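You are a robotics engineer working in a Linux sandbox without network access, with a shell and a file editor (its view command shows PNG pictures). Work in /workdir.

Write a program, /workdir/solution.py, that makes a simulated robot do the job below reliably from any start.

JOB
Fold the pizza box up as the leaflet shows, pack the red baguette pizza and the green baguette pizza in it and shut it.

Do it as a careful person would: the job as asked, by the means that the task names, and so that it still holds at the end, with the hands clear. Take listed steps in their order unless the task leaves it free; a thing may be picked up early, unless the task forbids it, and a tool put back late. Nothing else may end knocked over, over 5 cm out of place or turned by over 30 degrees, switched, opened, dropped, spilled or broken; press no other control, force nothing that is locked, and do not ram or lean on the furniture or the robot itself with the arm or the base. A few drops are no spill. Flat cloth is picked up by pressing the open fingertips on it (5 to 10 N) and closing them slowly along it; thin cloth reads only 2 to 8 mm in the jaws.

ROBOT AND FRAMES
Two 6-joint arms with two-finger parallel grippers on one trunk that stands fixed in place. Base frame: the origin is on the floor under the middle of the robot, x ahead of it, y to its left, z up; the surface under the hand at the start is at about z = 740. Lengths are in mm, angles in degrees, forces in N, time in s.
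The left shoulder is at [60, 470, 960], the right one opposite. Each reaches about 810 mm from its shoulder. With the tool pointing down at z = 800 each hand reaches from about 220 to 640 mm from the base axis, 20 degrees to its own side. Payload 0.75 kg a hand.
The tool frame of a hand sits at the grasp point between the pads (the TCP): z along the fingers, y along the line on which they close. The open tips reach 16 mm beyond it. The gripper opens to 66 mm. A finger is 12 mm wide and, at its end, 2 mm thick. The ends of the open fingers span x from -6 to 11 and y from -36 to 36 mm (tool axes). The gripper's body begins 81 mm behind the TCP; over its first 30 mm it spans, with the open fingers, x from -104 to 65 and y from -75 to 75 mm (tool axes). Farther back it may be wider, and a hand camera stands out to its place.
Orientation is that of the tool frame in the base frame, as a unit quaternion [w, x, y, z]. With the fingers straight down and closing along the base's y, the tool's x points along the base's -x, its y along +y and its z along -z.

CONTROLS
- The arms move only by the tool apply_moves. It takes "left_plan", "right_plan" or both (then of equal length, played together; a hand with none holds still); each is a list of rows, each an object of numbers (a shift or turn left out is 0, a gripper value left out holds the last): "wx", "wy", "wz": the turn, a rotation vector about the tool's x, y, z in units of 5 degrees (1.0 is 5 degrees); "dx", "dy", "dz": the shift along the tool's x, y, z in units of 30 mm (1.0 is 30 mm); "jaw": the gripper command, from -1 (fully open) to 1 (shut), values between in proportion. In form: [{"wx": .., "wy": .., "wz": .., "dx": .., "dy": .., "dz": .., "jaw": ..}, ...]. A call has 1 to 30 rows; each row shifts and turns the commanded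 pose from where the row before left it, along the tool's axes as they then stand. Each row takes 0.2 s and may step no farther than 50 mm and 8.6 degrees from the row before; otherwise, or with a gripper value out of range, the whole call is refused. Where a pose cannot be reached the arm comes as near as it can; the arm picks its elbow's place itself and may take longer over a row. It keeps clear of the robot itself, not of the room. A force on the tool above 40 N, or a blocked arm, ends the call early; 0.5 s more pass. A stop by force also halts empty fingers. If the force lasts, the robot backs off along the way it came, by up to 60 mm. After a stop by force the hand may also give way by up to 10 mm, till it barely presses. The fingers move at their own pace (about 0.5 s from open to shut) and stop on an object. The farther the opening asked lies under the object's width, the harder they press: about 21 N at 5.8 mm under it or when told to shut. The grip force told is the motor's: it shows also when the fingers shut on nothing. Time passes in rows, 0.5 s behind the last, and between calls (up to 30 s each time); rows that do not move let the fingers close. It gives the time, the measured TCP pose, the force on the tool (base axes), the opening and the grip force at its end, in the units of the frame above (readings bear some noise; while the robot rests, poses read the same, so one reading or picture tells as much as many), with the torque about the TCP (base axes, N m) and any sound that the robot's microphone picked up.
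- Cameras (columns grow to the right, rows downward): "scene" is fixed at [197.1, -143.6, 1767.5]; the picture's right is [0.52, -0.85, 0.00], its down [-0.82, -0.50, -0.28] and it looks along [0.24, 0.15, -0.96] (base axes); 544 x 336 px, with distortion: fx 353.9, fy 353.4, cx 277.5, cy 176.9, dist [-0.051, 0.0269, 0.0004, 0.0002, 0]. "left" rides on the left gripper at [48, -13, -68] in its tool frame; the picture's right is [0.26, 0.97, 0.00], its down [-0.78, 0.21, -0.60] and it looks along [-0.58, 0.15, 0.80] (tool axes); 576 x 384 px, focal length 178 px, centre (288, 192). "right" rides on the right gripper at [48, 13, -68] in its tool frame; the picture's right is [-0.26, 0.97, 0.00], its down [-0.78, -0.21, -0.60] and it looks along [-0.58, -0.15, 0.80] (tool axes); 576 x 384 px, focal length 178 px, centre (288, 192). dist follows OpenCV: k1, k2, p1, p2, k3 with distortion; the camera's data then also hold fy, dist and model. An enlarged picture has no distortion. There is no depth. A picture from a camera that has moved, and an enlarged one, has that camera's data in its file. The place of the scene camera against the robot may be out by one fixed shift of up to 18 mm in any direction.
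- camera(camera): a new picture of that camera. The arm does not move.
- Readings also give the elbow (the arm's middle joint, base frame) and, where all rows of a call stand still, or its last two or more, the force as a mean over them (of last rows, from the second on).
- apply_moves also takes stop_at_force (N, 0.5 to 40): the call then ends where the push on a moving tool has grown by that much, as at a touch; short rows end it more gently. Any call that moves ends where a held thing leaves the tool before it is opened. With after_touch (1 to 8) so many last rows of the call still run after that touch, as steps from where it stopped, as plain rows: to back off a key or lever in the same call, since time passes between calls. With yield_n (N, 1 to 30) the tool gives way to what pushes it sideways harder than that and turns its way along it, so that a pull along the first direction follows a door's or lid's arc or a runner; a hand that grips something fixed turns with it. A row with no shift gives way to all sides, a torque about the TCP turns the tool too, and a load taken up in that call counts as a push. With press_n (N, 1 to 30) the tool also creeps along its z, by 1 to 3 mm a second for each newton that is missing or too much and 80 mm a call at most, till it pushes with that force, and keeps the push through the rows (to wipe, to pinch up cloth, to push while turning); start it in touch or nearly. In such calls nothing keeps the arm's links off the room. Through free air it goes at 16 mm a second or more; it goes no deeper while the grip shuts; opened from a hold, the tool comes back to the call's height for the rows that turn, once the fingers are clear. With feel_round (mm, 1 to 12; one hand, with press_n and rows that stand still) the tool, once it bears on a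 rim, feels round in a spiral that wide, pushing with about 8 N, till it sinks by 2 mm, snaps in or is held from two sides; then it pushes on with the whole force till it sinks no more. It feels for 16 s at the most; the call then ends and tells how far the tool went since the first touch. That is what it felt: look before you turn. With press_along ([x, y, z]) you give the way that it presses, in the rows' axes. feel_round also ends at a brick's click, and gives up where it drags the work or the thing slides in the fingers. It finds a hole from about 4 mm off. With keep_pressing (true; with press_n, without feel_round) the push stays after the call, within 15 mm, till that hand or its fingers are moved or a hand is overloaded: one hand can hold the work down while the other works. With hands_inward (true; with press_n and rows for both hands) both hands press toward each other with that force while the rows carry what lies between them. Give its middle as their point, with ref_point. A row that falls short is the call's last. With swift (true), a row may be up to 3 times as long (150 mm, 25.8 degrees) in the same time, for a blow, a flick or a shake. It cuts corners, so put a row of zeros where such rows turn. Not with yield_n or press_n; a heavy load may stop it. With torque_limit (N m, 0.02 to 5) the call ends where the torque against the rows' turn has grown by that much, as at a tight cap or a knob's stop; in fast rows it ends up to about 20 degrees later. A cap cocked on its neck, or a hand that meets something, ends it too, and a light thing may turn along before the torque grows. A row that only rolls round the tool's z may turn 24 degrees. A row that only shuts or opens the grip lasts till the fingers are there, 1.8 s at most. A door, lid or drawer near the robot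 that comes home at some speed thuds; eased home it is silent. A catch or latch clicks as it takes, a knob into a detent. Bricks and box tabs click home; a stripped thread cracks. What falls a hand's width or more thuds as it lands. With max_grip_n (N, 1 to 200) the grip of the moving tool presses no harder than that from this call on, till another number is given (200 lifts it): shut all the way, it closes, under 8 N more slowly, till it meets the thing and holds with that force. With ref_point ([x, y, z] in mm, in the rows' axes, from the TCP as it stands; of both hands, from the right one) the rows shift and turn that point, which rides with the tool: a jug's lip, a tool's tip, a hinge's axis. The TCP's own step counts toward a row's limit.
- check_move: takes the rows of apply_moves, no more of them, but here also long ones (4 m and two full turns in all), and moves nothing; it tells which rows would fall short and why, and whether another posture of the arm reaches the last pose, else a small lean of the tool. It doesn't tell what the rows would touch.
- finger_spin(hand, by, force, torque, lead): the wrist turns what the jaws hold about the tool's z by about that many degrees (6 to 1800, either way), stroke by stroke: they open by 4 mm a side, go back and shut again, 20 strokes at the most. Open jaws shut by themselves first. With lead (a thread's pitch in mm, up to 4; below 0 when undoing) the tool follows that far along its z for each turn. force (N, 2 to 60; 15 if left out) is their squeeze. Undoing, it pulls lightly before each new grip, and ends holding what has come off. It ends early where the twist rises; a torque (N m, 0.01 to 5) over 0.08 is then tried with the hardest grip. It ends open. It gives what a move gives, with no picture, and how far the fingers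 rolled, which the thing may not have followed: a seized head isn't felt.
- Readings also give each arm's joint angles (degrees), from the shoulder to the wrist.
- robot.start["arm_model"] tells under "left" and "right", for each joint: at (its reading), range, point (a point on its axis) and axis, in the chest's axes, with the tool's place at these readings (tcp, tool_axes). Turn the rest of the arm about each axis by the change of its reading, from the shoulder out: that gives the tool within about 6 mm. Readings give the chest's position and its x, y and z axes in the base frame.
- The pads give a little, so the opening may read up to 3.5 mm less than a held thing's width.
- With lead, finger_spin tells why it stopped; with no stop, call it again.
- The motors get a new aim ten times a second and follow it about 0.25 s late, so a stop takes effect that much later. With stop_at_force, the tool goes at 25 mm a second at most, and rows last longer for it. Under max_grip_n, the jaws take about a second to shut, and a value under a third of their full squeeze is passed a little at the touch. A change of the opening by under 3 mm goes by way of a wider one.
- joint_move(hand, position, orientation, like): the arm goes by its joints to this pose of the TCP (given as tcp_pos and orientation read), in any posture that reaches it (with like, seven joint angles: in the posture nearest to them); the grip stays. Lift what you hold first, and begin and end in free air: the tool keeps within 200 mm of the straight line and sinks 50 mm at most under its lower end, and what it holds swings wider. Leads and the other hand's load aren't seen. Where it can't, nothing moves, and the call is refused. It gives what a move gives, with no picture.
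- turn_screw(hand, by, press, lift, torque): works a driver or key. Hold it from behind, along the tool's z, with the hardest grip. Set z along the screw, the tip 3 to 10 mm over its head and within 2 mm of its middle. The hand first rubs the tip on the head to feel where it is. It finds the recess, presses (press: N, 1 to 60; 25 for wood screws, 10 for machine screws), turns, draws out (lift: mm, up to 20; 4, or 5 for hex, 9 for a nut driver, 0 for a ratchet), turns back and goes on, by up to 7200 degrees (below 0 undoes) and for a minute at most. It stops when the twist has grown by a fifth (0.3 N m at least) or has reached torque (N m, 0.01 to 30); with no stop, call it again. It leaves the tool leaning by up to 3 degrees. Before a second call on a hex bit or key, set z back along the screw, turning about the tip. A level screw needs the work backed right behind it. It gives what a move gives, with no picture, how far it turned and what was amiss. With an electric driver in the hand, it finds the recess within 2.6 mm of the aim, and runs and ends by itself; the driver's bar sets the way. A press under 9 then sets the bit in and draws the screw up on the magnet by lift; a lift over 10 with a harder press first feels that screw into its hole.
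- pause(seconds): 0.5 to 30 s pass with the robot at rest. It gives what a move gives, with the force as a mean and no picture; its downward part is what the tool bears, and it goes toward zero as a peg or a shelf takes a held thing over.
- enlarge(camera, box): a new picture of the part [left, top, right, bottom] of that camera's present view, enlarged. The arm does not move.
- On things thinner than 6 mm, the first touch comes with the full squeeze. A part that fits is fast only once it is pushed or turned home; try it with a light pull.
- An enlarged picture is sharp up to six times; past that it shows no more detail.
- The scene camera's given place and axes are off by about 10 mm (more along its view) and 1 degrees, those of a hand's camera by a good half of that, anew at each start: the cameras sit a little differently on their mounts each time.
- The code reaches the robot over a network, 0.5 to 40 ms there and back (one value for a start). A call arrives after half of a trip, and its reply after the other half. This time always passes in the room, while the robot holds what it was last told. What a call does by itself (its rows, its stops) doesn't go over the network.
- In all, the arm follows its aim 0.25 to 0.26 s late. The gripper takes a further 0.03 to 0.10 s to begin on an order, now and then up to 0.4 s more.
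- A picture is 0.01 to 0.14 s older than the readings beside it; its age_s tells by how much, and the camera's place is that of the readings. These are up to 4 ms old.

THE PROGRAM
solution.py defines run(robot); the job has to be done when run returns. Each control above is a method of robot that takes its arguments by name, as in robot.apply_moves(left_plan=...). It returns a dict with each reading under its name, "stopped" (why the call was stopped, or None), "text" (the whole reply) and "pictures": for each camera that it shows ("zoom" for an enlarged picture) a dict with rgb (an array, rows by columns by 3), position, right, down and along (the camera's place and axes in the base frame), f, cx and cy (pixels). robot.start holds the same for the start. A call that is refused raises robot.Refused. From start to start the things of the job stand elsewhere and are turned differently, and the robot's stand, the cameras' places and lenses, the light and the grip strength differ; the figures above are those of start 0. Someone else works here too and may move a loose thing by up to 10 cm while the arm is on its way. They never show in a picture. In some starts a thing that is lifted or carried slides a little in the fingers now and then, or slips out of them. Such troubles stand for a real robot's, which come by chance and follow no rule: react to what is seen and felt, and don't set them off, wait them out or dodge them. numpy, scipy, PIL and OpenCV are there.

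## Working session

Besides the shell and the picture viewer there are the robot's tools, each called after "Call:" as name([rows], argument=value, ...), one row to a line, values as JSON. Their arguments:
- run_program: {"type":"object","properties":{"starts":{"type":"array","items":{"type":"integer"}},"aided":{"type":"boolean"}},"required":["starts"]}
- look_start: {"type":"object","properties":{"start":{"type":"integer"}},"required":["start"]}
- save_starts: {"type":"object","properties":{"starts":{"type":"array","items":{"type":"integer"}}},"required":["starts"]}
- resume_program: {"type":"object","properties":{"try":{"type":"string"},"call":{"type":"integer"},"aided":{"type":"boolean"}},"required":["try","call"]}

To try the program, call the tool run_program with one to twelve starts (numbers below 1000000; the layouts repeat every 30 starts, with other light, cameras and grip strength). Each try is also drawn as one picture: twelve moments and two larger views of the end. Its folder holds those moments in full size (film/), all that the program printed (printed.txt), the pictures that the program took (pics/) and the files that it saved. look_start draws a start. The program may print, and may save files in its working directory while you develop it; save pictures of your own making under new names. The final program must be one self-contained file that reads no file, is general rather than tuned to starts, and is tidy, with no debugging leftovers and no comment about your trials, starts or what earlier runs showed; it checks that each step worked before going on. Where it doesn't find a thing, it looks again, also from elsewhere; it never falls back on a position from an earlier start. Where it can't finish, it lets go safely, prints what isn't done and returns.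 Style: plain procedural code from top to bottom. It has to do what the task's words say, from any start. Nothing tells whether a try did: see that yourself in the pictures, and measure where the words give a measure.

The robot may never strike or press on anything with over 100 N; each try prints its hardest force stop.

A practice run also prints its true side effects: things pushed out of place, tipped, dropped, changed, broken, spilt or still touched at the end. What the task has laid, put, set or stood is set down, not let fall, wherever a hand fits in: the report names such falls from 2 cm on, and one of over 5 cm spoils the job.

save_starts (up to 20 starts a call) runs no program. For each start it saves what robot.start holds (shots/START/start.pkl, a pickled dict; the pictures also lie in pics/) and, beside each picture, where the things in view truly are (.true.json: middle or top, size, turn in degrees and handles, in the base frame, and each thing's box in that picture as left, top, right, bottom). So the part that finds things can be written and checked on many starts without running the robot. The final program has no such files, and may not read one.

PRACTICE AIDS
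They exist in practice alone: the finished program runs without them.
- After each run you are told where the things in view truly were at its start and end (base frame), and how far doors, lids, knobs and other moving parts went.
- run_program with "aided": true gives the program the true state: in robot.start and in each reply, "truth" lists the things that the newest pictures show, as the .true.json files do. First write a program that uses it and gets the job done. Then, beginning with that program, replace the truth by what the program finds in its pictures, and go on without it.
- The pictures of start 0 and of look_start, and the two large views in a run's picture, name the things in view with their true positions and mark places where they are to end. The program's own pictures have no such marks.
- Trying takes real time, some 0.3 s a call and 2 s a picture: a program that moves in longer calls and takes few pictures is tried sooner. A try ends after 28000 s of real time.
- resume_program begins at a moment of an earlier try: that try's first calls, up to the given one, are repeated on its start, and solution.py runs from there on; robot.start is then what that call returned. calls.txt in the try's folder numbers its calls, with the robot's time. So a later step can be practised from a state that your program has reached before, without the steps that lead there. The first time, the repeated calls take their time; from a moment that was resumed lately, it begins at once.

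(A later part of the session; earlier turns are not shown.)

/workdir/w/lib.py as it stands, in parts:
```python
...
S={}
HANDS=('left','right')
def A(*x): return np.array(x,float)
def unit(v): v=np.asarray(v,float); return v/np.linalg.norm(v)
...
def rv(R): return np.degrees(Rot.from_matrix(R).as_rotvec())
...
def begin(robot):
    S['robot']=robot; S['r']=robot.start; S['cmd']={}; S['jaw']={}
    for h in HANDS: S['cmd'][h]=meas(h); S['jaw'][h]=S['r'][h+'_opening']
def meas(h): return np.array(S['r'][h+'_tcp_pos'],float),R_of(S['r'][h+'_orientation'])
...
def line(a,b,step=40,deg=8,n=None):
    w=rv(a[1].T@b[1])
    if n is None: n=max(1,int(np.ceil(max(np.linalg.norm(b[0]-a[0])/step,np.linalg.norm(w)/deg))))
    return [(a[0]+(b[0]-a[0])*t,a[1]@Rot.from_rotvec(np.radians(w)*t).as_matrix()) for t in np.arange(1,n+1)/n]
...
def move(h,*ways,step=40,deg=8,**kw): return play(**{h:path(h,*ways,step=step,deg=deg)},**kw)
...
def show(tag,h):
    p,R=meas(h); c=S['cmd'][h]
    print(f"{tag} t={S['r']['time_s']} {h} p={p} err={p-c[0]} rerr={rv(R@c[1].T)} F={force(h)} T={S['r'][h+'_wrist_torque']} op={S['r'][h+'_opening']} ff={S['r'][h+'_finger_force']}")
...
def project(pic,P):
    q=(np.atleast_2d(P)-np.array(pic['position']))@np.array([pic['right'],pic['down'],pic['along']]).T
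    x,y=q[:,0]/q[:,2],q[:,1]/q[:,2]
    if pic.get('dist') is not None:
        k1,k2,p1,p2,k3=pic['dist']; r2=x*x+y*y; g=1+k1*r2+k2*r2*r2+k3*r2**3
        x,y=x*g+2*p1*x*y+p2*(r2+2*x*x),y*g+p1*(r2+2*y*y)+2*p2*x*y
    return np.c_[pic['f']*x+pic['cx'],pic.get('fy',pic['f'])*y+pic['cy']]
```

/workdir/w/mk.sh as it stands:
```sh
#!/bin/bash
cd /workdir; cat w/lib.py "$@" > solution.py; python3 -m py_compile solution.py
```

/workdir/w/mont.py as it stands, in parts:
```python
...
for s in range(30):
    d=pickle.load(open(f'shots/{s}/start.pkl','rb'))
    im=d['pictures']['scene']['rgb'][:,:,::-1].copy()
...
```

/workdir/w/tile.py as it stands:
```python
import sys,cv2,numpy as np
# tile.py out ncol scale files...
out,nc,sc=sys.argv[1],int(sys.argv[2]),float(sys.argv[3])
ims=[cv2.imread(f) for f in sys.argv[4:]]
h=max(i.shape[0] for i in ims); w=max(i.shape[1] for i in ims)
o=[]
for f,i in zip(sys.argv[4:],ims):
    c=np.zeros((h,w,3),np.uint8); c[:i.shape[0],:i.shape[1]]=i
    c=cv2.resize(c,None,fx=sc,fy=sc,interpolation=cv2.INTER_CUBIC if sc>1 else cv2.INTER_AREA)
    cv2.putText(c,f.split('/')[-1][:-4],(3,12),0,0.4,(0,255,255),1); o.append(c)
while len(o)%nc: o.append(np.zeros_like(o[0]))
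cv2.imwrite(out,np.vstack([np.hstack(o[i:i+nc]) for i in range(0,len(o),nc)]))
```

Call:
run_program(starts=[29])

```text
start 29: the program ran to its end; ended at 35 s after 48 calls; force stops 0; side effects: none; picture: runs/004_start29/film.png
truly, at the start (base frame, mm): pizza box middle [426.0, 96.0, 741.0], turned -13.0 degrees; red baguette pizza middle [553.0, -252.0, 761.0], turned 75.0 degrees; pizza box inside top [426.0, 97.0, 743.0], turned -13.0 degrees; green baguette pizza middle [532.0, -317.0, 761.0], turned 70.0 degrees; pizza box left side middle [311.0, 122.0, 741.0], turned to 0.0 degrees (shut 90.0, open 0.0); pizza box left front ear middle [284.0, 2.0, 741.0], turned to -0.0 degrees (shut 90.0, open 0.0); pizza box front wall middle [399.0, -25.0, 741.0], turned to -0.0 degrees (shut 90.0, open 0.0); pizza box wall top middle [392.0, -54.0, 741.0], turned to -0.0 degrees (shut 90.0, open 0.0); pizza box inner wall middle [386.0, -83.0, 741.0], turned to -0.0 degrees (shut 90.0, open 0.0); pizza box left back ear middle [338.0, 241.0, 741.0], turned to 0.0 degrees (shut 90.0, open 0.0); serving board middle [543.0, -284.0, 746.0], turned 72.0 degrees; pizza box back wall middle [453.0, 216.0, 741.0], turned to -0.0 degrees (shut 90.0, open 0.0); pizza box right side middle [541.0, 70.0, 741.0], turned to 0.0 degrees (shut 90.0, open 0.0); pizza box right front ear middle [514.0, -50.0, 741.0], turned to -0.0 degrees (shut 90.0, open 0.0); pizza box right back ear middle [568.0, 189.0, 741.0], turned to 0.0 degrees (shut 90.0, open 0.0); red napkin middle [386.0, -502.0, 757.0], its own corners [[403.0, -572.0, 741.0], [484.0, -477.0, 764.0], [423.0, -379.0, 741.0], [307.0, -512.0, 741.0]], 34% lying open
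truly, at the end (base frame, mm): pizza box middle [425.0, 96.0, 741.0], turned -13.0 degrees; red baguette pizza middle [553.0, -252.0, 761.0], turned 75.0 degrees; pizza box inside top [425.0, 98.0, 743.0], turned -13.0 degrees; green baguette pizza middle [532.0, -317.0, 761.0], turned 70.0 degrees; pizza box left side middle [310.0, 123.0, 742.0], turned to 0.1 degrees (shut 90.0, open 0.0); pizza box left back ear middle [337.0, 242.0, 742.0], turned to 0.1 degrees (shut 90.0, open 0.0); pizza box back wall middle [452.0, 216.0, 741.0], turned to 0.0 degrees (shut 90.0, open 0.0); pizza box left front ear middle [282.0, 3.0, 742.0], turned to -0.0 degrees (shut 90.0, open 0.0); pizza box front wall middle [397.0, -24.0, 742.0], turned to 0.0 degrees (shut 90.0, open 0.0); pizza box right side middle [540.0, 70.0, 742.0], turned to 0.0 degrees (shut 90.0, open 0.0); pizza box right back ear middle [567.0, 189.0, 742.0], turned to 0.0 degrees (shut 90.0, open 0.0); pizza box inner wall middle [384.0, -82.0, 742.0], turned to -0.0 degrees (shut 90.0, open 0.0); pizza box lid middle [479.0, 331.0, 741.0], turned to -0.0 degrees (shut 90.0, open 0.0); pizza box left lid wing middle [374.0, 359.0, 742.0], turned to 0.0 degrees (shut 90.0, open 0.0); pizza box wall top middle [391.0, -53.0, 742.0], turned to -0.0 degrees (shut 90.0, open 0.0); pizza box right front ear middle [512.0, -50.0, 742.0], turned to -0.0 degrees (shut 90.0, open 0.0)
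truly, parts that move: pizza box left side turns from 90 (shut) to 0 (open) degrees: 0 at the start, 0 to 0.1 on the way, 0.1 at the end; pizza box left front ear turns from 90 (shut) to 0 (open) degrees: -0 at the start, -0 to -0 on the way, -0 at the end; pizza box front wall turns from 90 (shut) to 0 (open) degrees: -0 at the start, -0 to -0 on the way, 0 at the end; pizza box wall top turns from 90 (shut) to 0 (open) degrees: -0 at the start, -0 to -0 on the way, -0 at the end; pizza box inner wall turns from 90 (shut) to 0 (open) degrees: -0 at the start, -0 to -0 on the way, -0 at the end; pizza box left back ear turns from 90 (shut) to 0 (open) degrees: 0 at the start, 0 to 0.1 on the way, 0.1 at the end; pizza box back wall turns from 90 (shut) to 0 (open) degrees: -0 at the start, -0 to 0.1 on the way, 0 at the end; pizza box right side turns from 90 (shut) to 0 (open) degrees: 0 at the start, 0 to 0 on the way, 0 at the end
.4 27.2] T=[0.18, 0.34, -0.09] op=0.3 ff=25.6
744 t=26.4 left p=[384.9 155.8 758.2] err=[ 4.9 -4.2 14.2] rerr=[-0.9 -0.7 -0.1] F=[-5.9  5.5 19.9] T=[0.09, 0.29, -0.08] op=0.3 ff=25.5
750 t=27.1 left p=[384.8 155.8 758.3] err=[ 4.8 -4.2  8.3] rerr=[-0.9 -0.7 -0.1] F=[-0.6  1.1 12.2] T=[0.02, 0.14, -0.01] op=0.3 ff=26.2
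756 t=27.8 left p=[383.7 156.6 758.5] err=[ 3.7 -3.4  2.5] rerr=[-0.6 -0.3 -0.1] F=[ 2.1 -1.6  2. ] T=[-0.04, -0.01, -0.03] op=0.3 ff=26.1
762 t=28.6 left p=[381.1 159.  758.5] err=[ 1.1 -1.  -3.5] rerr=[ 0.   0.2 -0.1] F=[ 2.6 -2.3 -1.4] T=[0.0, -0.02, -0.02] op=0.3 ff=25.7
768 t=29.3 left p=[380.  160.1 762.8] err=[ 0.   0.1 -5.2] rerr=[ 0.2  0.5 -0.1] F=[ 2.4 -1.3 -1.3] T=[-0.04, -0.06, -0.01] op=0.3 ff=25.8
800 t=30.0 left p=[378.7 161.  793.5] err=[-1.3  1.  -6.5] rerr=[ 0.3  0.5 -0.1] F=[ 1.3 -1.5 -1.7] T=[-0.02, -0.04, -0.05] op=0.3 ff=25.6
STOP stopped in row 2 (left hand): the force on the tool changed by as much as was asked; the commanded pose now lies on the row's line, as far along as the tool got
stop t=32.9 left p=[380.6 157.9 758.6] err=[0. 0. 0.] rerr=[0. 0. 0.] F=[-1.2  0.3 -0.3] T=[0.03, 0.0, 0.01] op=0.3 ff=25.7
time_s: 32.9
left_tcp_pos: [380.6, 157.9, 758.6]
left_orientation: [-0.001, 0.001, 1.0, -0.001]
left_ft_force: [-1.2, 0.3, -0.3]
left_wrist_torque: [0.03, 0.0, 0.01]
left_opening: 0.3
left_finger_force: 25.7
left_joint angles: [44.1, 37.1, 0.0, 96.1, 0.3, 46.8, 43.8]
left_elbow: [223.6, 310.5, 1162.5]
right_tcp_pos: [339.6, -80.3, 941.9]
right_orientation: [0.432, 0.017, 0.846, 0.312]
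right_ft_force: [-0.6, -0.4, -0.8]
right_wrist_torque: [0.02, -0.05, 0.0]
right_opening: 66.1
right_finger_force: 0.0
right_joint angles: [65.4, 9.6, 0.0, 126.8, -120.0, 32.0, 175.6]
right_elbow: [105.3, -368.6, 1245.6]
left joints allow a turn about the tool's z of: [220.0, -130.0]
chest position: [0.0, 0.0, 959.9]
chest axes: [[1.0, 0.0, 0.0], [0.0, 1.0, 0.0], [0.0, 0.0, 1.0]]
stopped in row 2 (left hand): the force on the tool changed by as much as was asked; the commanded pose now lies on the row's line, as far along as the tool got
null t=33.6 left p=[381.1 157.5 758.7] err=[ 0.5 -0.4  0.1] rerr=[-0.1 -0.2  0. ] F=[ 1.2 -0.1 -0.3] T=[0.02, 0.04, -0.03] op=0.3 ff=25.7
null t=34.4 left p=[381.1 157.5 758.6] err=[ 0.5 -0.4  0. ] rerr=[-0.1 -0.2  0. ] F=[ 1.  -0.7  0.7] T=[0.02, 0.02, 0.0] op=0.3 ff=26.0
up t=35.1 left p=[378.3 160.  790.3] err=[-2.3  2.1 -8.3] rerr=[0.3 0.5 0.2] F=[ 0.5 -0.3 -0.9] T=[-0.01, 0.0, 0.0] op=0.3 ff=25.6
```

```bash
cd /workdir; head -c 5500 runs/004_start29/printed.txt | cut -c1-200; ls runs/004_start29/pics/*.png | xargs -n1 basename | tr '\n' ' '; python3 w/tile.py w/t.png 3 0.9 $(ls runs/004_start29/pics/*.png | sed -n '4,$p')
```

```text
None
every row is in reach
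a t=6.5 left p=[379.  162.8 893.8] err=[-1.   2.8 -6.2] rerr=[0.2 0.6 0.5] F=[ 1.7 -2.3 -0.6] T=[0.03, 0.02, 0.04] op=66.3 ff=0.1
a t=6.5 right p=[338.8 -78.7 944.9] err=[ -1.2 -18.7  44.9] rerr=[  5.9  42.1 -46.9] F=[-0.2  0.   0.4] T=[0.04, 0.0, -0.03] op=66.1 ff=0.1
g t=10.1 left p=[379.6 162.1 895.5] err=[-0.4  2.1 -4.5] rerr=[0.1 0.5 0.6] F=[ 0.3 -0.2 -0.2] T=[0.03, 0.02, -0.01] op=40.0 ff=0.0
g t=11.0 left p=[379.6 162.  895.7] err=[-0.4  2.  -4.3] rerr=[0.1 0.5 0.4] F=[ 0.   0.  -0.5] T=[0.04, -0.01, 0.02] op=20.2 ff=0.1
g t=11.9 left p=[379.7 162.  895.8] err=[-0.3  2.  -4.2] rerr=[0.  0.6 0.2] F=[ 1.1 -0.6 -1.8] T=[0.02, -0.01, 0.02] op=0.3 ff=26.2
800 t=15.6 left p=[383.9 157.1 807.6] err=[ 3.9 -2.9  7.6] rerr=[-0.6 -0.3 -0.2] F=[ 0.6 -0.8  0.6] T=[0.02, 0.01, -0.06] op=0.3 ff=25.6
775 t=16.3 left p=[384.7 156.4 783.3] err=[ 4.7 -3.6  8.3] rerr=[-0.6 -0.3 -0.1] F=[ 0.9 -0.4  0. ] T=[0.03, 0.03, -0.03] op=0.3 ff=26.2
765 t=17.1 left p=[384.3 156.4 772.6] err=[ 4.3 -3.6  7.6] rerr=[-0.7 -0.5 -0.1] F=[ 1.1 -0.2  0.6] T=[0.03, 0.02, -0.01] op=0.3 ff=26.2
762 t=17.8 left p=[383.9 156.7 769. ] err=[ 3.9 -3.3  7. ] rerr=[-0.6 -0.5 -0.1] F=[-0.6 -0.6  1. ] T=[-0.01, 0.05, -0.01] op=0.3 ff=26.0
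759 t=18.5 left p=[383.9 156.8 765. ] err=[ 3.9 -3.2  6. ] rerr=[-0.6 -0.5 -0.1] F=[-0.4 -0.4  1. ] T=[0.03, 0.02, 0.01] op=0.3 ff=25.1
756 t=19.2 left p=[383.6 157.1 761.9] err=[ 3.6 -2.9  5.9] rerr=[-0.5 -0.3 -0.1] F=[0.  0.1 0. ] T=[0.01, 0.02, -0.02] op=0.3 ff=25.7
753 t=19.9 left p=[383.8 156.6 759.8] err=[ 3.8 -3.4  6.8] rerr=[-0.6 -0.5 -0.1] F=[0.3 0.2 1.3] T=[0.01, 0.01, -0.03] op=0.3 ff=26.2
750 t=20.6 left p=[383.6 156.8 758.5] err=[ 3.6 -3.2  8.5] rerr=[-0.6 -0.3 -0.1] F=[-0.7  3.   7.4] T=[0.1, 0.07, 0.0] op=0.3 ff=25.4
747 t=21.4 left p=[383.9 156.6 758.4] err=[ 3.9 -3.4 11.4] rerr=[-0.7 -0.5 -0.1] F=[-2.   3.  12.8] T=[0.11, 0.19, -0.06] op=0.3 ff=25.5
744 t=22.1 left p=[384.1 156.4 758.3] err=[ 4.1 -3.6 14.3] rerr=[-0.7 -0.6 -0.1] F=[-3.6  5.5 18.3] T=[0.09, 0.26, -0.08] op=0.3 ff=26.1
741 t=22.8 left p=[384.5 156.5 758.3] err=[ 4.5 -3.5 17.3] rerr=[-0.8 -0.6 -0.1] F=[-5.3  6.8 22.6] T=[0.15, 0.28, -0.07] op=0.3 ff=25.9
738 t=23.5 left p=[384.7 156.4 758.2] err=[ 4.7 -3.6 20.2] rerr=[-0.8 -0.6 -0.1] F=[-7.7  8.9 25.7] T=[0.22, 0.34, -0.05] op=0.3 ff=26.1
null t=24.2 left p=[384.8 156.3 758.2] err=[ 4.8 -3.7 20.2] rerr=[-0.8 -0.7 -0.1] F=[-7.   8.4 26.7] T=[0.22, 0.34, -0.09] op=0.3 ff=25.8
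null t=25.0 left p=[384.9 156.2 758.2] err=[ 4.9 -3.8 20.2] rerr=[-0.8 -0.7 -0.1] F=[-7.7  9.2 25.5] T=[0.17, 0.33, -0.08] op=0.3 ff=26.1
null t=25.7 left p=[385.  156.  758.2] err=[ 5.  -4.  20.2] rerr=[-0.8 -0.7 -0.1] F=[-7.6  9.4 27.2] T=[0.18, 0.34, -0.09] op=0.3 ff=25.6
744 t=26.4 left p=[384.9 155.8 758.2] err=[ 4.9 -4.2 14.2] rerr=[-0.9 -0.7 -0.1] F=[-5.9  5.5 19.9] T=[0.09, 0.29, -0.08] op=0.3 ff=25.5
750 t=27.1 left p=[384.8 155.8 758.3] err=[ 4.8 -4.2  8.3] rerr=[-0.9 -0.7 -0.1] F=[-0.6  1.1 12.2] T=[0.02, 0.14, -0.01] op=0.3 ff=26.2
756 t=27.8 left p=[383.7 156.6 758.5] err=[ 3.7 -3.4  2.5] rerr=[-0.6 -0.3 -0.1] F=[ 2.1 -1.6  2. ] T=[-0.04, -0.01, -0.03] op=0.3 ff=26.1
762 t=28.6 left p=[381.1 159.  758.5] err=[ 1.1 -1.  -3.5] rerr=[ 0.   0.2 -0.1] F=[ 2.6 -2.3 -1.4] T=[0.0, -0.02, -0.02] op=0.3 ff=25.7
768 t=29.3 left p=[380.  160.1 762.8] err=[ 0.   0.1 -5.2] rerr=[ 0.2  0.5 -0.1] F=[ 2.4 -1.3 -1.3] T=[-0.04, -0.06, -0.01] op=0.3 ff=25.8
800 t=30.0 left p=[378.7 161.  793.5] err=[-1.3  1.  -6.5] rerr=[ 0.3  0.5 -0.1] F=[ 1.3 -1.5 -1.7] T=[-0.02, -0.04, -0.05] op=0.3 ff=25.6
STOP stopped in row 2 (left hand): the force on the tool changed by as much as was asked; the commanded pose now lies on the row's line, as far along as the tool got
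stop t=32.9 left p=[380.6 157.9 758.6] err=[0. 0. 0.] rerr=[0. 0. 0.] F=[-1.2  0.3 -0.3] T=[0.03, 0.0, 0.01] op=0.3 ff=25.7
time_s: 32.9
left_tcp_pos: [380.6, 157.9, 758.6]
left_orientation: [-0.001, 0.001, 1.0, -0.001]
left_ft_force: [-1.2, 0.3, -0.3]
left_wrist_torque: [0.03, 0.0, 0.01]
left_opening: 0.3
left_finger_force: 25.7
left_joint angles: [44.1, 37.1, 0.0, 96.1, 0.3, 46.8, 43.8]
left_elbow: [223.6, 310.5, 1162.5]
right_tcp_pos: [339.6, -80.3, 941.9]
right_orientation: [0.432, 0.017, 0.846, 0.312]
right_ft_force: [-0.6, -0.4, -0.8]
right_wrist_torque: [0.02, -0.05, 0.0]
right_opening: 66.1
right_finger_force: 0.0
right_joint angles: [65.4, 9.6, 0.0, 126.8, -120.0, 32.0, 175.6]
right_elbow: [105.3, -368.6, 1245.6]
left joints allow a turn about the tool's z of: [220.0, -130.0]
chest position: [0.0, 0.0, 959.9]
chest axes: [[1.0, 0.0, 0.0], [0.0, 1.0, 0.0], [0.0, 0.0, 1.0]]
stopped in row 2 (left hand): the force on the tool changed by as much as was asked; the commanded pose now lies on the row's line, as far along as the tool got
null t=33.6 left p=[381.1 157.5 758.7] err=[ 0.5 -0.4  0.1] rerr=[-0.1 -0.2  0. ] F=[ 1.2 -0.1 -0.3] T=[0.02, 0.04, -0.03] op=0.3 ff=25.7
null t=34.4 left p=[381.1 157.5 758.6] err=[ 0.5 -0.4  0. ] rerr=[-0.1 -0.2  0. ] F=[ 1.  -0.7  0.7] T=[0.02, 0.02, 0.0] op=0.3 ff=26.0
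up t=35.1 left p=[378.3 160.  790.3] err=[-2.3  2.1 -8.3] rerr=[0.3 0.5 0.2] F=[ 0.5 -0.3 -0.9] T=[-0.01, 0.0, 0.0] op=0.3 ff=25.6
000_left.png 000_right.png 000_scene.png 005_right.png 006_zoom.png 007_zoom.png 008_left.png 009_scene.png 010_zoom.png 012_right.png 013_zoom.png 014_zoom.png 015_zoom.png 017_left.png 019_left.png 022_left.png 023_zoom.png 024_zoom.png 
```

View /workdir/w/t.png

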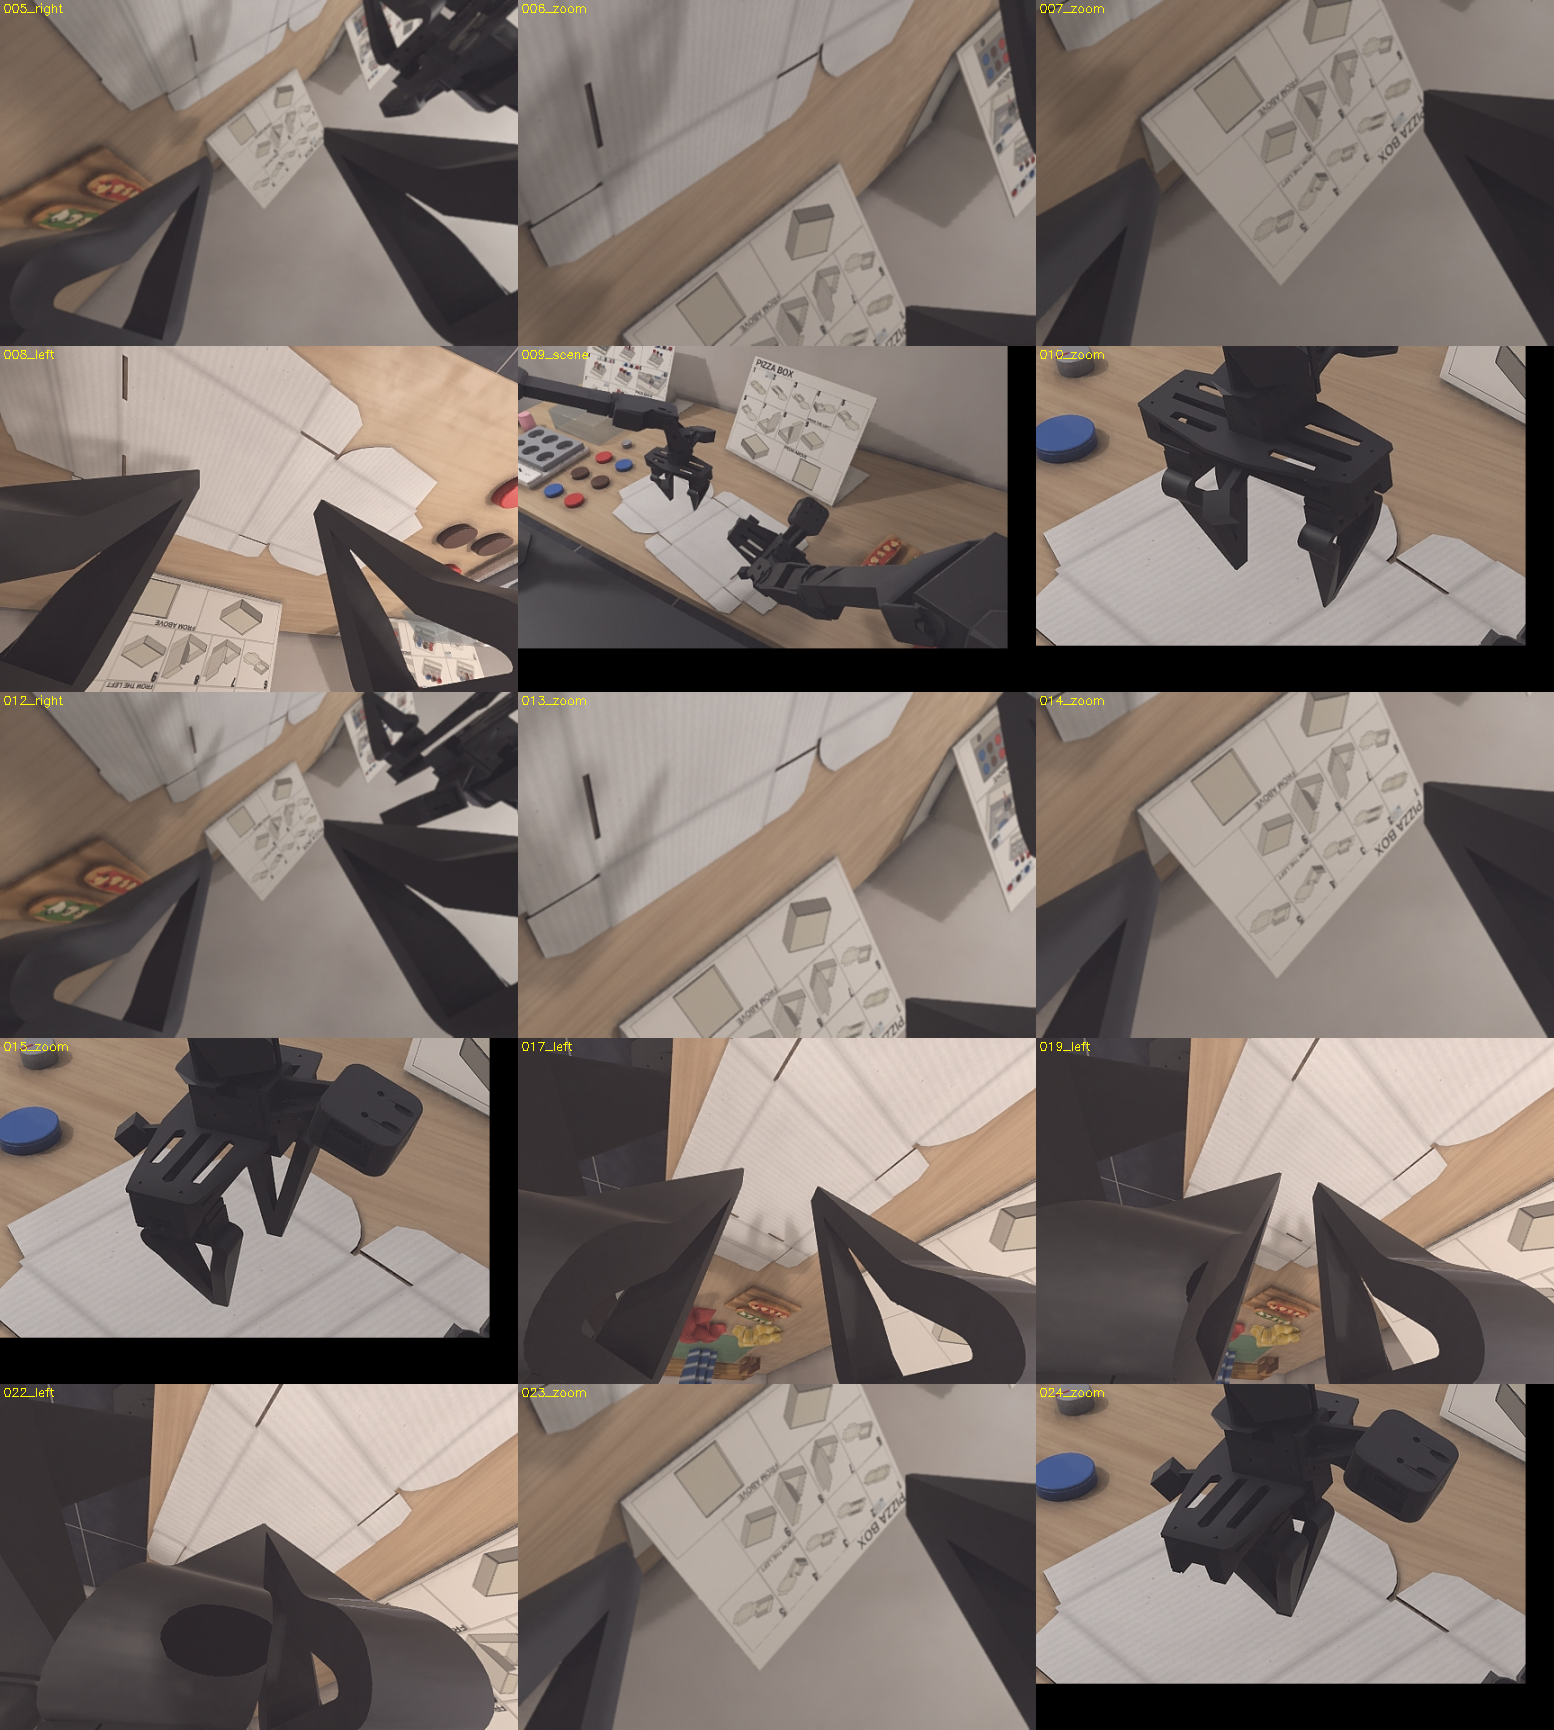

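```bash
cd /workdir; cat >> w/lib.py <<'E'
SIDE={'left':-1.0,'right':1.0}
LIM=np.array([[-175,175],[-104,70],[2,178],[-175,175],[-105,126],[-175,175]],float)
def Rz(a): c,s=np.cos(np.radians(a)),np.sin(np.radians(a)); return np.array([[c,-s,0],[s,c,0],[0,0,1]])
def Ry(a): c,s=np.cos(np.radians(a)),np.sin(np.radians(a)); return np.array([[c,0,s],[0,1,0],[-s,0,c]])
def Rx(a): c,s=np.cos(np.radians(a)),np.sin(np.radians(a)); return np.array([[1,0,0],[0,c,-s],[0,s,c]])
def shoulder(h): return A(60,-470*SIDE[h],960)
def joints(h,r=None):
    j=(r or S['r'])[h+'_joint angles']; s=SIDE[h]
    return A(s*j[0],j[1],j[3],s*j[4],j[5],s*j[6])
def fk(h,q,full=False):
    R1=Rz(q[0])@Ry(q[1]); e=shoulder(h)+R1@A(60,0,300); R2=R1@Ry(q[2]); w=e+R2[:,2]*300
    R=R2@Rz(q[3])@Ry(q[4])@Rz(q[5])
    return (w+R[:,2]*199.7,R,e,w) if full else (w+R[:,2]*199.7,R)
def ik(h,pose,near=None):
    """joint angles and the margin to the nearest limit (deg); negative margin: out of reach"""
    p,R=pose[:2]; d=p-R[:,2]*199.7-shoulder(h)
    q0=np.degrees(np.arctan2(d[1],d[0])); r=np.hypot(d[0],d[1]); L=np.hypot(r,d[2]); a=np.hypot(60,300); off=np.degrees(np.arctan2(60,300))
    c=(L*L-a*a-300**2)/(2*a*300); bend=np.degrees(np.arccos(np.clip(c,-1,1)))
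    q1=np.degrees(np.arctan2(r,d[2])-np.arctan2(300*np.sin(np.radians(bend)),a+300*np.cos(np.radians(bend))))-off
    q2=bend+off; M=(Rz(q0)@Ry(q1+q2)).T@R
    best=None
    for s in (1,-1):
        q4=s*np.degrees(np.arccos(np.clip(M[2,2],-1,1))); q3=np.degrees(np.arctan2(s*M[1,2],s*M[0,2])); q5=np.degrees(np.arctan2(s*M[2,1],-s*M[2,0]))
        q=A(q0,q1,q2,q3,q4,q5)
        if near is not None:
            for k in (3,5): q[k]+=360*np.round((near[k]-q[k])/360)
            cost=np.abs(q-near).sum()
        else: cost=abs(q3)
        if best is None or cost<best[0]: best=cost,q
    q=best[1]; m=min((q-LIM[:,0]).min(),(LIM[:,1]-q).min(),(605.9-L))
    return q,m
E
cat > w/t1.py <<'E'
exec(open('w/lib.py').read())
import json
for s in (0,2,7):
    r=pickle.load(open(f'shots/{s}/start.pkl','rb')); S['r']=r
    for h in HANDS:
        p,R=fk(h,joints(h)); m=meas(h); print(p-m[0],rv(R@m[1].T),ik(h,m)[0]-joints(h))
# rectify
def load(f):
    p=json.load(open(f+'.json')); p['rgb']=cv2.imread(f+'.png'); return p
pic=load('runs/003_start2/pics/008_zoom')
sc=2.5
uu,vv=np.meshgrid(np.arange(-160,160,1/sc),np.arange(-230,400,1/sc),indexing='ij')
P=np.c_[uu.ravel(),vv.ravel(),np.zeros(uu.size)]@Rz(-9.8).T+[354,122,742.5]
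xy=project(pic,P).reshape(uu.shape+(2,)).astype(np.float32)
im=cv2.remap(pic['rgb'],xy[...,0],xy[...,1],cv2.INTER_CUBIC)
cv2.imwrite('w/rect0.png',im)
for v in range(-200,400,50): cv2.putText(im,str(v),(int((v+230)*sc),12),0,0.4,(0,255,255)); cv2.line(im,(int((v+230)*sc),0),(int((v+230)*sc),20),(0,255,255))
for u in range(-150,160,50): cv2.putText(im,str(u),(2,int((u+160)*sc)),0,0.4,(0,255,255)); cv2.line(im,(0,int((u+160)*sc)),(20,int((u+160)*sc)),(0,255,255))
cv2.imwrite('w/t.png',im)
E
python3 w/t1.py
```

```text
[-0.2 -0.7 -0.3] [-0.   0.1 -0. ] [ 0.  -0.1  0.1  0.1  0.  -0. ]
[ 0.4 -0.3  0.4] [ 0.  -0.1 -0. ] [ 0.   0.   0.1  0.  -0.   0. ]
[ 0.2 -0.6  0. ] [-0.   0.  -0.1] [ 0.  -0.1  0.2  0.  -0.  -0.1]
[0.7 0.4 0.4] [ 0.1 -0.  -0. ] [ 0.  -0.1  0.2 -0.  -0.   0. ]
[-0.1 -0.5 -0.2] [-0.   0.  -0.1] [ 0.  -0.1  0.   0.1  0.  -0.1]
[0.  0.3 0. ] [0.  0.1 0.1] [ 0.  -0.1  0.1 -0.1 -0.1  0.1]
```

View /workdir/w/t.png

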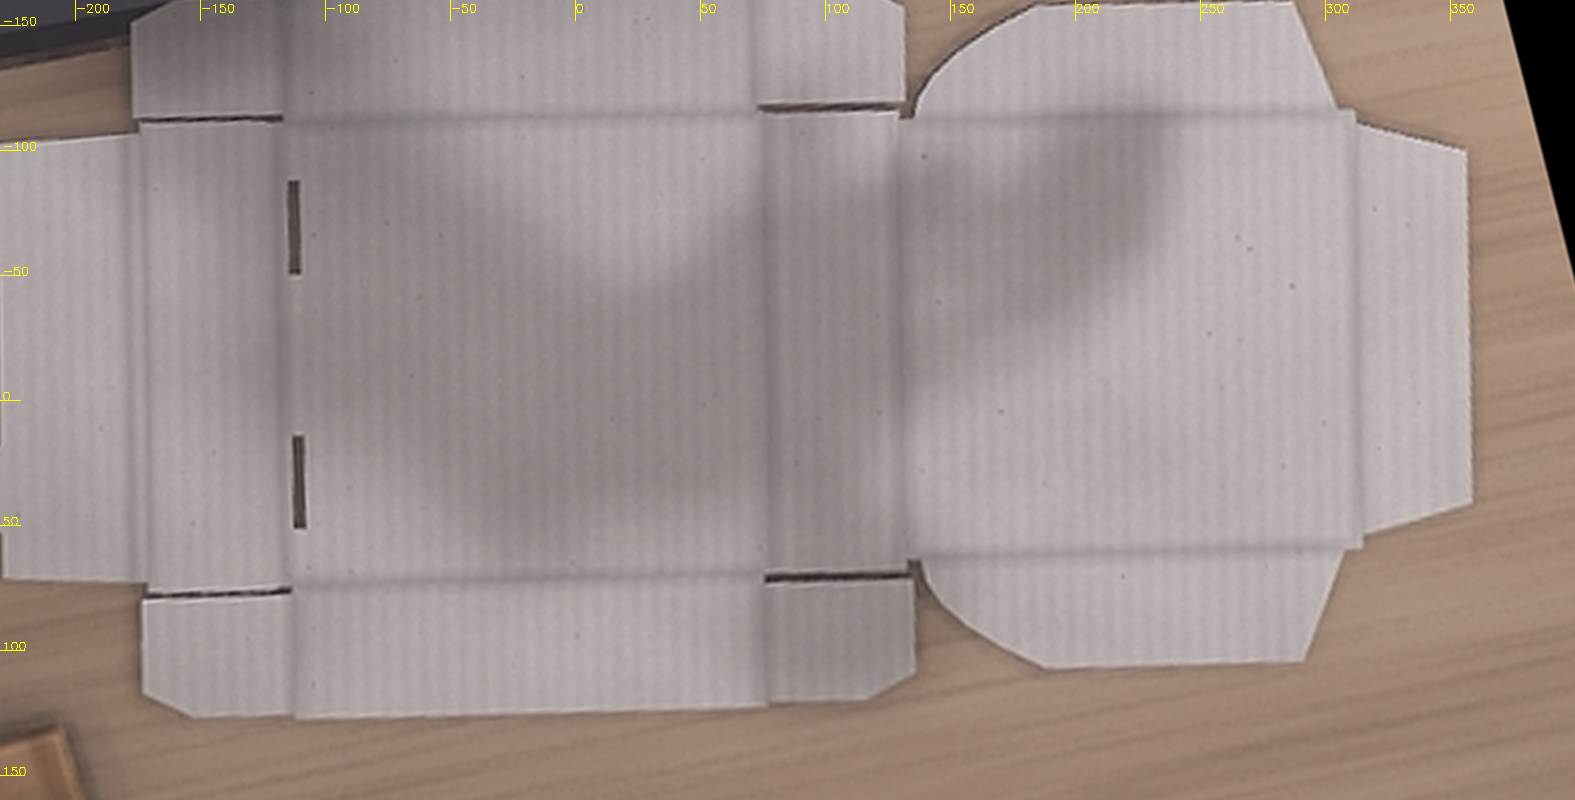

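```bash
cd /workdir; cat > w/t2.py <<'E'
exec(open('w/lib.py').read())
import json
from scipy.optimize import least_squares
from scipy.ndimage import map_coordinates, gaussian_filter
def load(f):
    p=json.load(open(f+'.json')); p['rgb']=cv2.imread(f+'.png'); return p
pics=[load('runs/003_start2/pics/%03d_zoom'%i) for i in (9,10)]
def proj(pic,x,P):
    P=np.c_[P,np.full(len(P),2.6)]
    return project(pic,P@(Rot.from_rotvec(x[3:6]/100).as_matrix()@Rz(-9.8)).T+[354,122,740]+x[:3])
creases=[((-85,v),(85,v)) for v in (-96.6,96.5,149.6)]+[((-70,332.7),(70,332.7))]+[((s*91.5,-85),(s*91.5,85)) for s in (1,-1)]+[((s*87.1,165),(s*87.1,315)) for s in (1,-1)]+[((s*100,t*93.2),(s*138,t*93.2)) for s in (1,-1) for t in (1,-1)]
x=A(-23,-15,0,0,0,1.9)
for it,rg in enumerate((8,5,4,3,3)):
    obs=[]
    for pic in pics:
        g=gaussian_filter(pic['rgb'].astype(float).mean(2),0.8)
        for a,b in creases:
            a,b=A(*a),A(*b); t=unit(b-a); n=A(-t[1],t[0]); L=np.linalg.norm(b-a)
            for s in np.arange(10,L-9,20):
                o=np.arange(-rg-3,rg+3.01,0.25); al=np.arange(-9,9.1,1)
                P=(a+t*s)[None,None]+o[:,None,None]*n+al[None,:,None]*t
                xy=proj(pic,x,P.reshape(-1,2))
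                if (xy<2).any() or (xy>[541,330]).any(): continue
                pr=map_coordinates(g,xy[:,::-1].T,order=1).reshape(len(o),-1).mean(1)
                d=(pr[:-24]+pr[24:])/2-pr[12:-12]; k=d.argmax()
                q=a+t*s+n*o[12+k]; obs.append((pic,a+t*s,t,proj(pic,x,q[None])[0]))
    def res(x):
        r=[]
        for pic,p,t,xy in obs:
            e=proj(pic,x,np.array([p,p+t])); d=unit(e[1]-e[0]); r.append((xy-e[0])@A(-d[1],d[0]))
        return np.array(r)
    x=least_squares(res,x,loss='soft_l1',f_scale=0.3).x; print(x,np.median(abs(res(x))))
sc=5
out=[]
for pic,(v0,v1) in zip(pics,((-215,105),(70,390))):
    uu,vv=np.meshgrid(np.arange(0,150,1/sc),np.arange(v0,v1,1/sc),indexing='ij')
    ims=[]
    for s in (1,-1):
        xy=proj(pic,x,np.c_[s*uu.ravel(),vv.ravel()]).reshape(uu.shape+(2,)).astype(np.float32)
        ims.append(cv2.remap(pic['rgb'],xy[...,0],xy[...,1],cv2.INTER_CUBIC))
    im=ims[0].copy()
    for v in range(v0//10*10+10,v1,10):
        for u in range(0,150,10): cv2.circle(im,(int((v-v0)*sc),int(u*sc)),1,(255,0,0) if (u%50 or v%50) else (0,0,255),-1)
        if v%50==0: cv2.putText(im,str(v),(int((v-v0)*sc),14),0,0.5,(0,0,255))
    out.append(im)
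cv2.imwrite('w/t.png',np.vstack(out))
E
python3 w/t2.py
```

```text
[-26.1 -15.8   6.1  -2.   -0.    1.7] 0.2098854883145383
[-26.6 -15.9   7.6  -2.2   0.4   1.7] 0.2316880233746882
[-26.6 -16.    7.7  -2.2   0.4   1.6] 0.22696783302850512
[-27.6 -16.3  11.   -2.6   1.3   1.5] 0.17836585069375727
[-27.6 -16.3  10.8  -2.5   1.3   1.5] 0.22542852664632257
```

View /workdir/w/t.png

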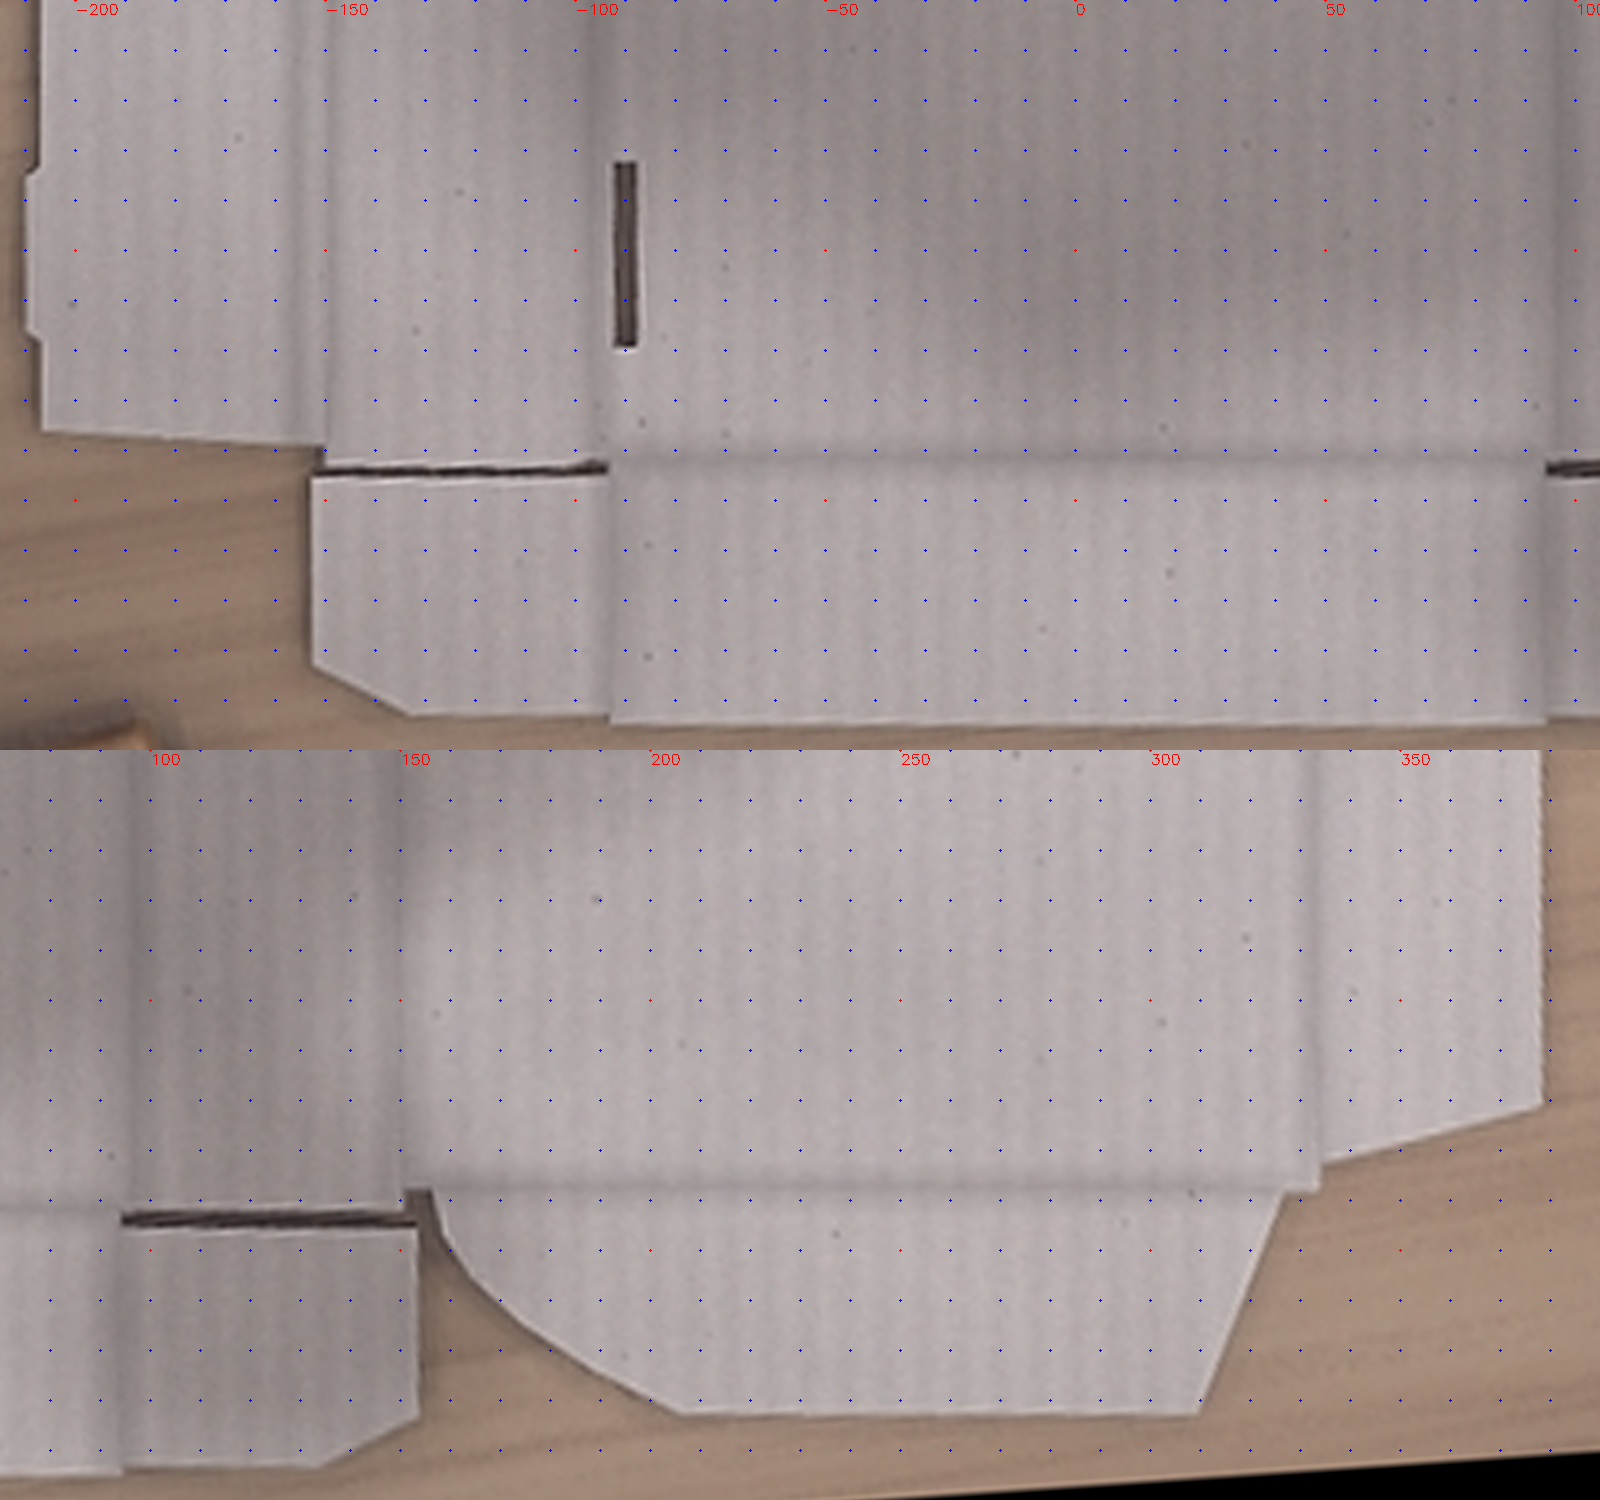

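```bash
cd /workdir
cat > w/e2.py <<'E'
def run(robot):
    begin(robot)
    for h in HANDS:
        q0=A(-50*-SIDE[h]*0.5,15,95,10,60,0)
        move(h,fk(h,q0))
        for k in range(6):
            o=[]
            for d in (6,0,-6,0):
                q=q0.copy(); q[k]+=d
                move(h,fk(h,q),step=15,deg=3); o.append(joints(h)[k]-q[k])
            print(h,k,np.round(o,2).tolist())
        show('e',h)
E
w/mk.sh w/e2.py
```

```text
(no output)
```

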